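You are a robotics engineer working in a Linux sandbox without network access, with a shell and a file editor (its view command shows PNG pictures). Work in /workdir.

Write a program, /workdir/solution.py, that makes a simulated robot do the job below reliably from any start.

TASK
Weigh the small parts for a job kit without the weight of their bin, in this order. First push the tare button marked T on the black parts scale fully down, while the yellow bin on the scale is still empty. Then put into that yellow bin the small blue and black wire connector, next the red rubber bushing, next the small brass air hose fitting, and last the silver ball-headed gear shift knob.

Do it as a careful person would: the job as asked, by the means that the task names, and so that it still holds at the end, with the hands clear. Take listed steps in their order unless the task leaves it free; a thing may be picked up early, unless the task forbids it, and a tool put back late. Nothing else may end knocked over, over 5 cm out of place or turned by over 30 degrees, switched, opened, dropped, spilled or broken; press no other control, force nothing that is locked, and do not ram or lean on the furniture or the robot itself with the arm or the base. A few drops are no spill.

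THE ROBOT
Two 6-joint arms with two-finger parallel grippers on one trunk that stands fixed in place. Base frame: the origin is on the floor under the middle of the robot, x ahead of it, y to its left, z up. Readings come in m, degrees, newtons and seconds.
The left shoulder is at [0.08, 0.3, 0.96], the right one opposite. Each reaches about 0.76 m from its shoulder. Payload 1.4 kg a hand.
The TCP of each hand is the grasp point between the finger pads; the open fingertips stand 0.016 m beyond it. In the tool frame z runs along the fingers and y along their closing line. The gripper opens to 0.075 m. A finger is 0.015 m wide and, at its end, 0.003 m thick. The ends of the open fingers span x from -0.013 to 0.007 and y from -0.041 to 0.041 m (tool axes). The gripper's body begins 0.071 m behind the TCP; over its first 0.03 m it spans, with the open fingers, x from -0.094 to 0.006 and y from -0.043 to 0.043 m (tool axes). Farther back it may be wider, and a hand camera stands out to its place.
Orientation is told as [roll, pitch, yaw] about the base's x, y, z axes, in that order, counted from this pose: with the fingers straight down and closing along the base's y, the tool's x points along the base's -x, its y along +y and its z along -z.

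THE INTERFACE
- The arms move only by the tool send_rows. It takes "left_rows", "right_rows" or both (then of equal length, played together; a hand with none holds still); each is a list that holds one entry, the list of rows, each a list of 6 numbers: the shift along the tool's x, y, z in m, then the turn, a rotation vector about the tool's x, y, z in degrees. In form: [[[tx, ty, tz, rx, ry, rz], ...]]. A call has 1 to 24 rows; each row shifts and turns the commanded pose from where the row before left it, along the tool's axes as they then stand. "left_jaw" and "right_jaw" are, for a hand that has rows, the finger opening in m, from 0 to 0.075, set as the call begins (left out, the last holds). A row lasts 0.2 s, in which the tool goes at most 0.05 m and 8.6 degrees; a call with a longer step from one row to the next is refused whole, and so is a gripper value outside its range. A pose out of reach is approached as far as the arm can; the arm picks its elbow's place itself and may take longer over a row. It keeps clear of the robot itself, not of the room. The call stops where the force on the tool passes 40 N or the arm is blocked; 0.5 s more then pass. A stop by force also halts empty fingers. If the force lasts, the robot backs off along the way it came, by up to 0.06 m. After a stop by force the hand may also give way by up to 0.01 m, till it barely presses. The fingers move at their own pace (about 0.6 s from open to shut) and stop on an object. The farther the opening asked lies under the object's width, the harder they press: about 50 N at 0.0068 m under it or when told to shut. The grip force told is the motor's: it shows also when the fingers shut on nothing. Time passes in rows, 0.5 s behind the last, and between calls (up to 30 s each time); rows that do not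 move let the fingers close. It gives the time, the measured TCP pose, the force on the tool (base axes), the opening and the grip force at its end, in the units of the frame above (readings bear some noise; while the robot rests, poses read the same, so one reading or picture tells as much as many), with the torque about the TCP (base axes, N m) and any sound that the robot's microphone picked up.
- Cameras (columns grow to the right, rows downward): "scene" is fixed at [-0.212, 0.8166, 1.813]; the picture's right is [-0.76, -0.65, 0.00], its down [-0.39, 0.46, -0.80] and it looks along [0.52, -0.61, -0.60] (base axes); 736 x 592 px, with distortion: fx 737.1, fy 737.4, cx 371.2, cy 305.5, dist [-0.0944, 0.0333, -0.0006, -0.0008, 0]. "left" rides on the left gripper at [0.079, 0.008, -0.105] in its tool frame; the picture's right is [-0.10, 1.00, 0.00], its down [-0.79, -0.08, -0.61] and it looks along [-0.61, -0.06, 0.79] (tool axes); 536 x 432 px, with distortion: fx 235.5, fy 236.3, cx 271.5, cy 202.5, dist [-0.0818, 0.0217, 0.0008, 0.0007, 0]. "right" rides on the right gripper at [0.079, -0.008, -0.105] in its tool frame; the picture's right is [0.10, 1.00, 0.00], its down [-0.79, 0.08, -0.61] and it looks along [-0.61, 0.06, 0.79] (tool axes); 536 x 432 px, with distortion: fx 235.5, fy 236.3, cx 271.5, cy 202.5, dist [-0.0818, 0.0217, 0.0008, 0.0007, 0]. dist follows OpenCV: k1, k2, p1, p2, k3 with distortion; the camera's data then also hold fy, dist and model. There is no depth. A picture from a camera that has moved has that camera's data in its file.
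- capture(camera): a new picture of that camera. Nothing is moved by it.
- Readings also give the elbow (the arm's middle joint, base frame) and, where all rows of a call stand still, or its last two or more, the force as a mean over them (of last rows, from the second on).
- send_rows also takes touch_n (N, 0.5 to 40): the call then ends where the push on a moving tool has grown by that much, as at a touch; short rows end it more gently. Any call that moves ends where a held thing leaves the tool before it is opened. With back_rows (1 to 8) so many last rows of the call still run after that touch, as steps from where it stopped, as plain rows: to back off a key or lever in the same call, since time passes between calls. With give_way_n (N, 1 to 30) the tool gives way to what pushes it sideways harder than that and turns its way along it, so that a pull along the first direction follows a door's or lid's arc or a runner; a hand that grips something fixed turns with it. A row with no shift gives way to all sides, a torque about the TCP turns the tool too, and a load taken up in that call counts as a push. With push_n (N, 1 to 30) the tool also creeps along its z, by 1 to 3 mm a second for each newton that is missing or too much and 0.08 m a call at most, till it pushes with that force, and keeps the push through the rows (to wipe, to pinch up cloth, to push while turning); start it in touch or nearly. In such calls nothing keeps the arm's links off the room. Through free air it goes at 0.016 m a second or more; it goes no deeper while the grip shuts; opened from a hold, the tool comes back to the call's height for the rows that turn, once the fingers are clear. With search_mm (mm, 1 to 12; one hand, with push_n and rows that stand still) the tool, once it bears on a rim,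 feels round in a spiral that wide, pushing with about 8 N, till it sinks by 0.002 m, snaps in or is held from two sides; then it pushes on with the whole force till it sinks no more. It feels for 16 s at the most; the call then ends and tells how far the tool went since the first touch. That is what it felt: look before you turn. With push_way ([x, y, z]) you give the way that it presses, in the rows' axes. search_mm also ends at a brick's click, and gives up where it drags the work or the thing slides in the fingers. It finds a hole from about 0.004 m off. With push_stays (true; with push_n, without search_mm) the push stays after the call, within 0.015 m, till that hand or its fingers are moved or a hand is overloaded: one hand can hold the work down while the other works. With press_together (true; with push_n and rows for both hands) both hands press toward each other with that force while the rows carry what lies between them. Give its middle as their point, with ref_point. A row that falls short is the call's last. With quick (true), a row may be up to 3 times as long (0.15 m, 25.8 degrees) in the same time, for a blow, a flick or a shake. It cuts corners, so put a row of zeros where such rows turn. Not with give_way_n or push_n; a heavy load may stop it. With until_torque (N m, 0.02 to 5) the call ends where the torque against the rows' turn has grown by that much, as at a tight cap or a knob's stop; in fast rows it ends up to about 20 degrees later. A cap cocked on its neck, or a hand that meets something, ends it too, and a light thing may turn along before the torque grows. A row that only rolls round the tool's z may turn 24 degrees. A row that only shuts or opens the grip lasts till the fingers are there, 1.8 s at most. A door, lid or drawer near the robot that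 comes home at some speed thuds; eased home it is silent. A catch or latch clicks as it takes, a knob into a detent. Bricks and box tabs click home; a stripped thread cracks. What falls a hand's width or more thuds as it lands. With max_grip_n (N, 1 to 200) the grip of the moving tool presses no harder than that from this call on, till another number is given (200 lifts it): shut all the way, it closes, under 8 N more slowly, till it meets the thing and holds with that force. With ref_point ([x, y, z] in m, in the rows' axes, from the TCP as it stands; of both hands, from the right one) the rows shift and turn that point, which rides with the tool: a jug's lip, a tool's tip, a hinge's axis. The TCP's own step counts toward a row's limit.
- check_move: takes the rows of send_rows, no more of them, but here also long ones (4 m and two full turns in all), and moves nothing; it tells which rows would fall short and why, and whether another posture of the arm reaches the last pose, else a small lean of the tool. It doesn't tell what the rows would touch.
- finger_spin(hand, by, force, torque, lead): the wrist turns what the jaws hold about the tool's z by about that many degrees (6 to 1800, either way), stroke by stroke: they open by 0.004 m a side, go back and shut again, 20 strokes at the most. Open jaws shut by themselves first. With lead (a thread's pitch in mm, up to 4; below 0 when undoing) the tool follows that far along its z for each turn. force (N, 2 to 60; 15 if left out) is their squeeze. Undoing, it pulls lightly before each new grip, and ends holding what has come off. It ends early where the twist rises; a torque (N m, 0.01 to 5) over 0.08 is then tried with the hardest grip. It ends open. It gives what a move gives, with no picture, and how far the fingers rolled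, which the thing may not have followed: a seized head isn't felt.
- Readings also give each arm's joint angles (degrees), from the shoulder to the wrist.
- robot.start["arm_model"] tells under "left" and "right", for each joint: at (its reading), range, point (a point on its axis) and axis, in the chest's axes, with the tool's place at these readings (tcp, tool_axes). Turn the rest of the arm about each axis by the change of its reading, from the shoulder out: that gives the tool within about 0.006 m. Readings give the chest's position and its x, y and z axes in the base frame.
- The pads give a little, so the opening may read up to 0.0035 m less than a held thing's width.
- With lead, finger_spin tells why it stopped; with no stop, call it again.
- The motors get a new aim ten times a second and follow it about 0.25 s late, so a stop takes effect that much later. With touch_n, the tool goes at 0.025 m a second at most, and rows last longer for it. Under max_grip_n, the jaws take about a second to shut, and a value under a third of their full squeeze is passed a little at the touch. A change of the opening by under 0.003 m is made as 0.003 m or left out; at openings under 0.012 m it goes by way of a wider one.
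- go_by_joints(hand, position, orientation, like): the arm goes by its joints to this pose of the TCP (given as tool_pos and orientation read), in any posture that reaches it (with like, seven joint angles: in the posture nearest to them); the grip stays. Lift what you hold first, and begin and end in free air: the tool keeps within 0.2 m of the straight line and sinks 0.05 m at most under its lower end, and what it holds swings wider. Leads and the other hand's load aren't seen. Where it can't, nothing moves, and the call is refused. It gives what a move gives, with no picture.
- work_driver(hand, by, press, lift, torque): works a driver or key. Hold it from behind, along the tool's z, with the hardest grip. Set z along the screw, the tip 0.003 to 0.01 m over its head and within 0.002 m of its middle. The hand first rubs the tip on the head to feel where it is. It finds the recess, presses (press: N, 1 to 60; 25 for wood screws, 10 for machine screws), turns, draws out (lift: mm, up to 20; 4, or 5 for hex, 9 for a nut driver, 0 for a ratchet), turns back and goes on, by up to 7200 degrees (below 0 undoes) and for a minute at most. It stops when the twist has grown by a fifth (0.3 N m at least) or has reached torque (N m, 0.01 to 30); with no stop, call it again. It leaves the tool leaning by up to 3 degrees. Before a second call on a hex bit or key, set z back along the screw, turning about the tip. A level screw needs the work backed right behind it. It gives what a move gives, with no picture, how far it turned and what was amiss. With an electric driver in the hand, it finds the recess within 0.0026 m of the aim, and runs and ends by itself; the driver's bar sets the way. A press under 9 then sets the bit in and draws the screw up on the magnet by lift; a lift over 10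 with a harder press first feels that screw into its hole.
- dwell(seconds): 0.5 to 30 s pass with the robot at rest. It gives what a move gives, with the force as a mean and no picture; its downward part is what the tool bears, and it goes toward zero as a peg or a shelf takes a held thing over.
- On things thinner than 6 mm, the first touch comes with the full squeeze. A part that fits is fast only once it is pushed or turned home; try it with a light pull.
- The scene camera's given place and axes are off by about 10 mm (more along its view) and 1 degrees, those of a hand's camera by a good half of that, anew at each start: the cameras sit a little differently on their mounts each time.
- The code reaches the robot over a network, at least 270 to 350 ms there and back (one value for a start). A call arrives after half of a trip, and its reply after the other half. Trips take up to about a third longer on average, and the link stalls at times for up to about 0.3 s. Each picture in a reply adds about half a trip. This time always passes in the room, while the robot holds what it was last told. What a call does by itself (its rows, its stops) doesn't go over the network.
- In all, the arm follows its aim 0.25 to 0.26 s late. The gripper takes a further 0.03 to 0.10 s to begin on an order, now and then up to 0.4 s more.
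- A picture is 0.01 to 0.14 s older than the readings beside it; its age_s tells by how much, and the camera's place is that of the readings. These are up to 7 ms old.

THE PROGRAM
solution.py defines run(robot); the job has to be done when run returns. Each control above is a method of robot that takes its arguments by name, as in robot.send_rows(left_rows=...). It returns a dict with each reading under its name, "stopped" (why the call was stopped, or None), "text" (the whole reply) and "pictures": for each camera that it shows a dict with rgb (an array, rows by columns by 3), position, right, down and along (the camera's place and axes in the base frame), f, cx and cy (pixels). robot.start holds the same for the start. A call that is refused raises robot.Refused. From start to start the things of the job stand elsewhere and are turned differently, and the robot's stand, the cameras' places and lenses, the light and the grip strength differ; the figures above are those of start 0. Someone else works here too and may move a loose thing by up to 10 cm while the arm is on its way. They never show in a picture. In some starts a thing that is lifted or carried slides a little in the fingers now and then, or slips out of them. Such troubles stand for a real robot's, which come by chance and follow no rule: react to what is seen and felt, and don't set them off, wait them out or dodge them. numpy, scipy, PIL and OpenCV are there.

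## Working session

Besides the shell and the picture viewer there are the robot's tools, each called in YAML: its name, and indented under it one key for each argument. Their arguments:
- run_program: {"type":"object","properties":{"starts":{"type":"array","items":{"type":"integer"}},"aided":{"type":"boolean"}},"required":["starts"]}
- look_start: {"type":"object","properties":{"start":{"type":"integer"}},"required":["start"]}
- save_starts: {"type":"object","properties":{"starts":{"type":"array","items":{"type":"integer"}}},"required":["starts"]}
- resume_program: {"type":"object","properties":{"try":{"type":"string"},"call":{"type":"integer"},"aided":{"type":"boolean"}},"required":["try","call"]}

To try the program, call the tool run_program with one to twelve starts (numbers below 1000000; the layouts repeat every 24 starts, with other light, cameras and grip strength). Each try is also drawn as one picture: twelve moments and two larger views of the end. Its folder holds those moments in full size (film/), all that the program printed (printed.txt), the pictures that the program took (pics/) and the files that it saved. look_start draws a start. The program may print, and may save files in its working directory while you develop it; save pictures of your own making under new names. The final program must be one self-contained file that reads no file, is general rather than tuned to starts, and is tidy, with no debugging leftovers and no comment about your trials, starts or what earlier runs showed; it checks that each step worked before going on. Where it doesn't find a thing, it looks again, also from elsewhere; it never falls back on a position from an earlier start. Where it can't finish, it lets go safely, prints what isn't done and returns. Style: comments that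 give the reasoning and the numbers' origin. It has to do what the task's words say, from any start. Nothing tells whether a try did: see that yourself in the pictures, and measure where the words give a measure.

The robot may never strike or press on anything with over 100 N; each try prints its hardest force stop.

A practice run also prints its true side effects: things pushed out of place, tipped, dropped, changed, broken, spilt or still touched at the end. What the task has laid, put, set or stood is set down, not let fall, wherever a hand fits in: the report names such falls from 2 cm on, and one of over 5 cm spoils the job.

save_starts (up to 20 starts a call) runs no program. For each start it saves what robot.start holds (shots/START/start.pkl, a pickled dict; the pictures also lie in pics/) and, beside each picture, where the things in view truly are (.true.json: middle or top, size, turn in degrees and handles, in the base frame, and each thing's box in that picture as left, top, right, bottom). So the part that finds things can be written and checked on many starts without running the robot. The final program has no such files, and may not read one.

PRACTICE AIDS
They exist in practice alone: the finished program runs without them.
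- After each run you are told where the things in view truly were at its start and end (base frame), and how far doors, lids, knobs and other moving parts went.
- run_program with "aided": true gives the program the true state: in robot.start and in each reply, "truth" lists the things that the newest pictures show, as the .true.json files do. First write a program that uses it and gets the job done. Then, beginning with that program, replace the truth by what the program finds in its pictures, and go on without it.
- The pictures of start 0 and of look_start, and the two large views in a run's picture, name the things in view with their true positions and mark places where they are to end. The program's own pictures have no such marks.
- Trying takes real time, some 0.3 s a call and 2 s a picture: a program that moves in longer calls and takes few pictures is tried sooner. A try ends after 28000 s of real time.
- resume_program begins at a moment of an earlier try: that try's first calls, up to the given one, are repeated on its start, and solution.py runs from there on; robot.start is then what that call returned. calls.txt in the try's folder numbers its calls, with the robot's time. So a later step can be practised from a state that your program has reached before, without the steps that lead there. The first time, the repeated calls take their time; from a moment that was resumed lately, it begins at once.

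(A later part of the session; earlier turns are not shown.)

View /workdir/pics/a.png

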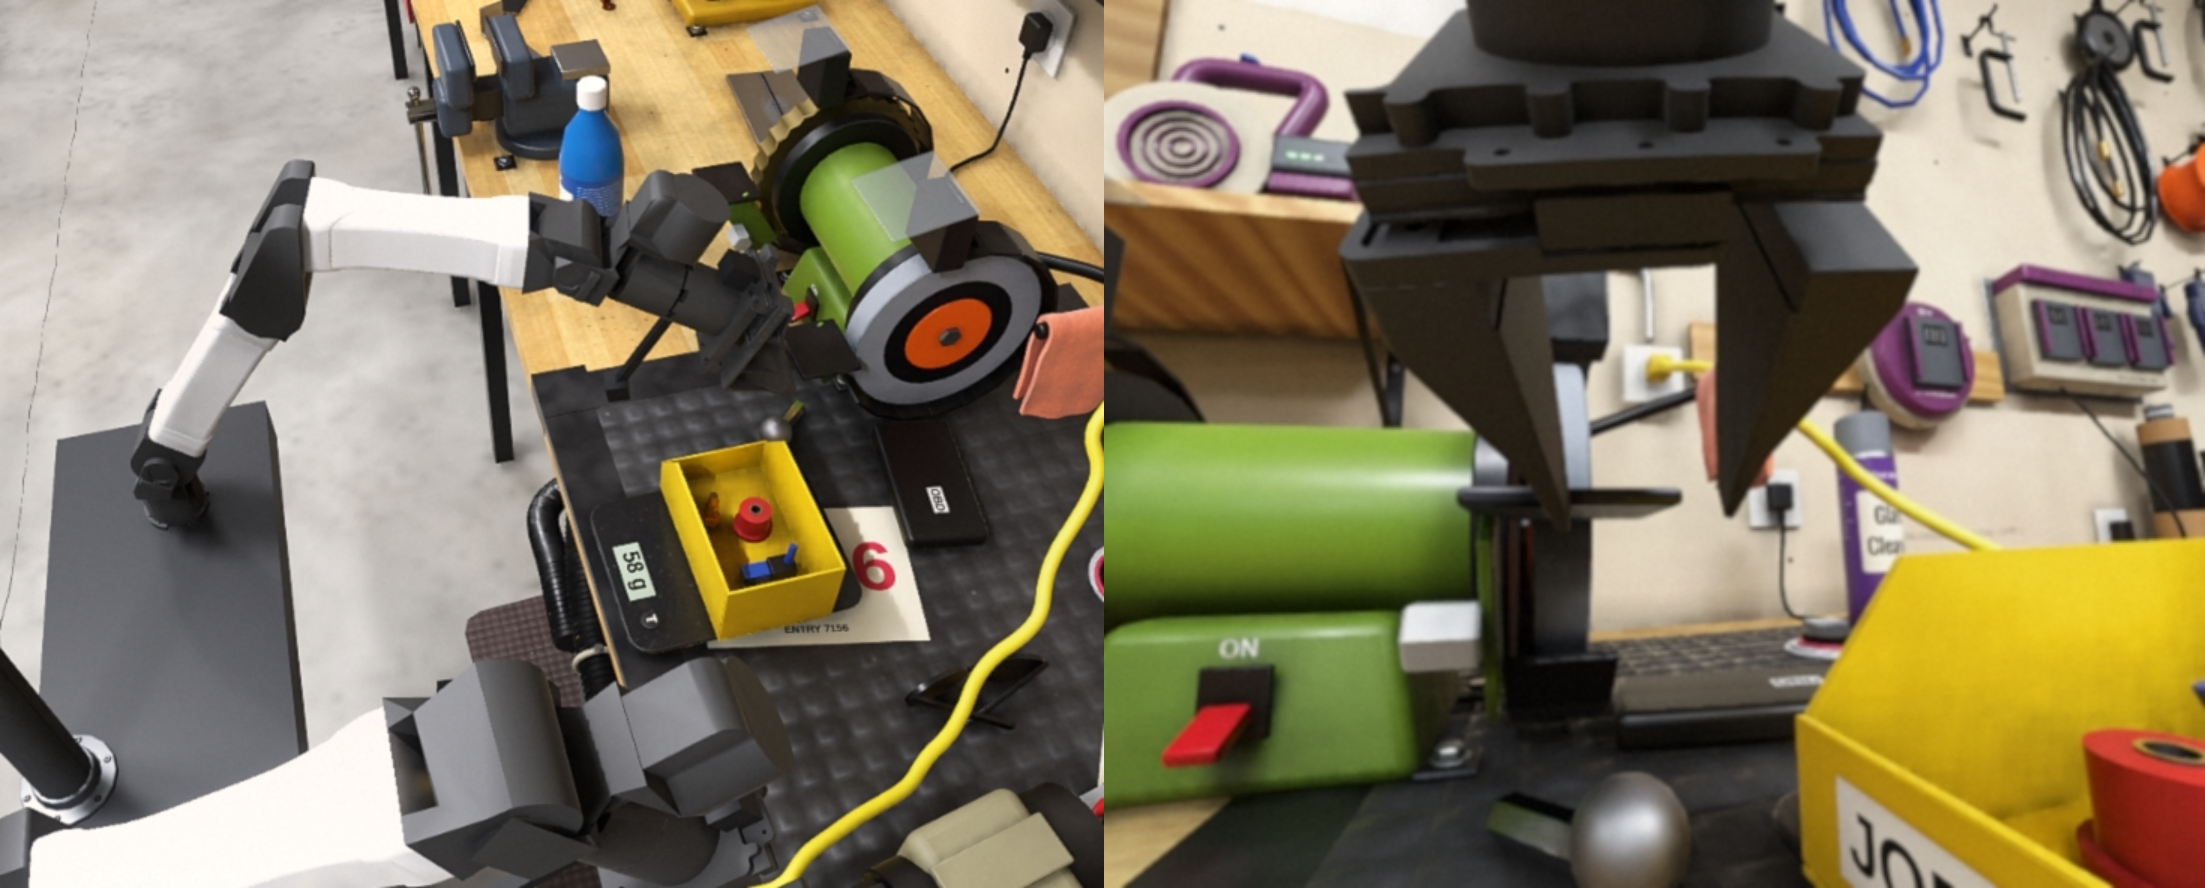

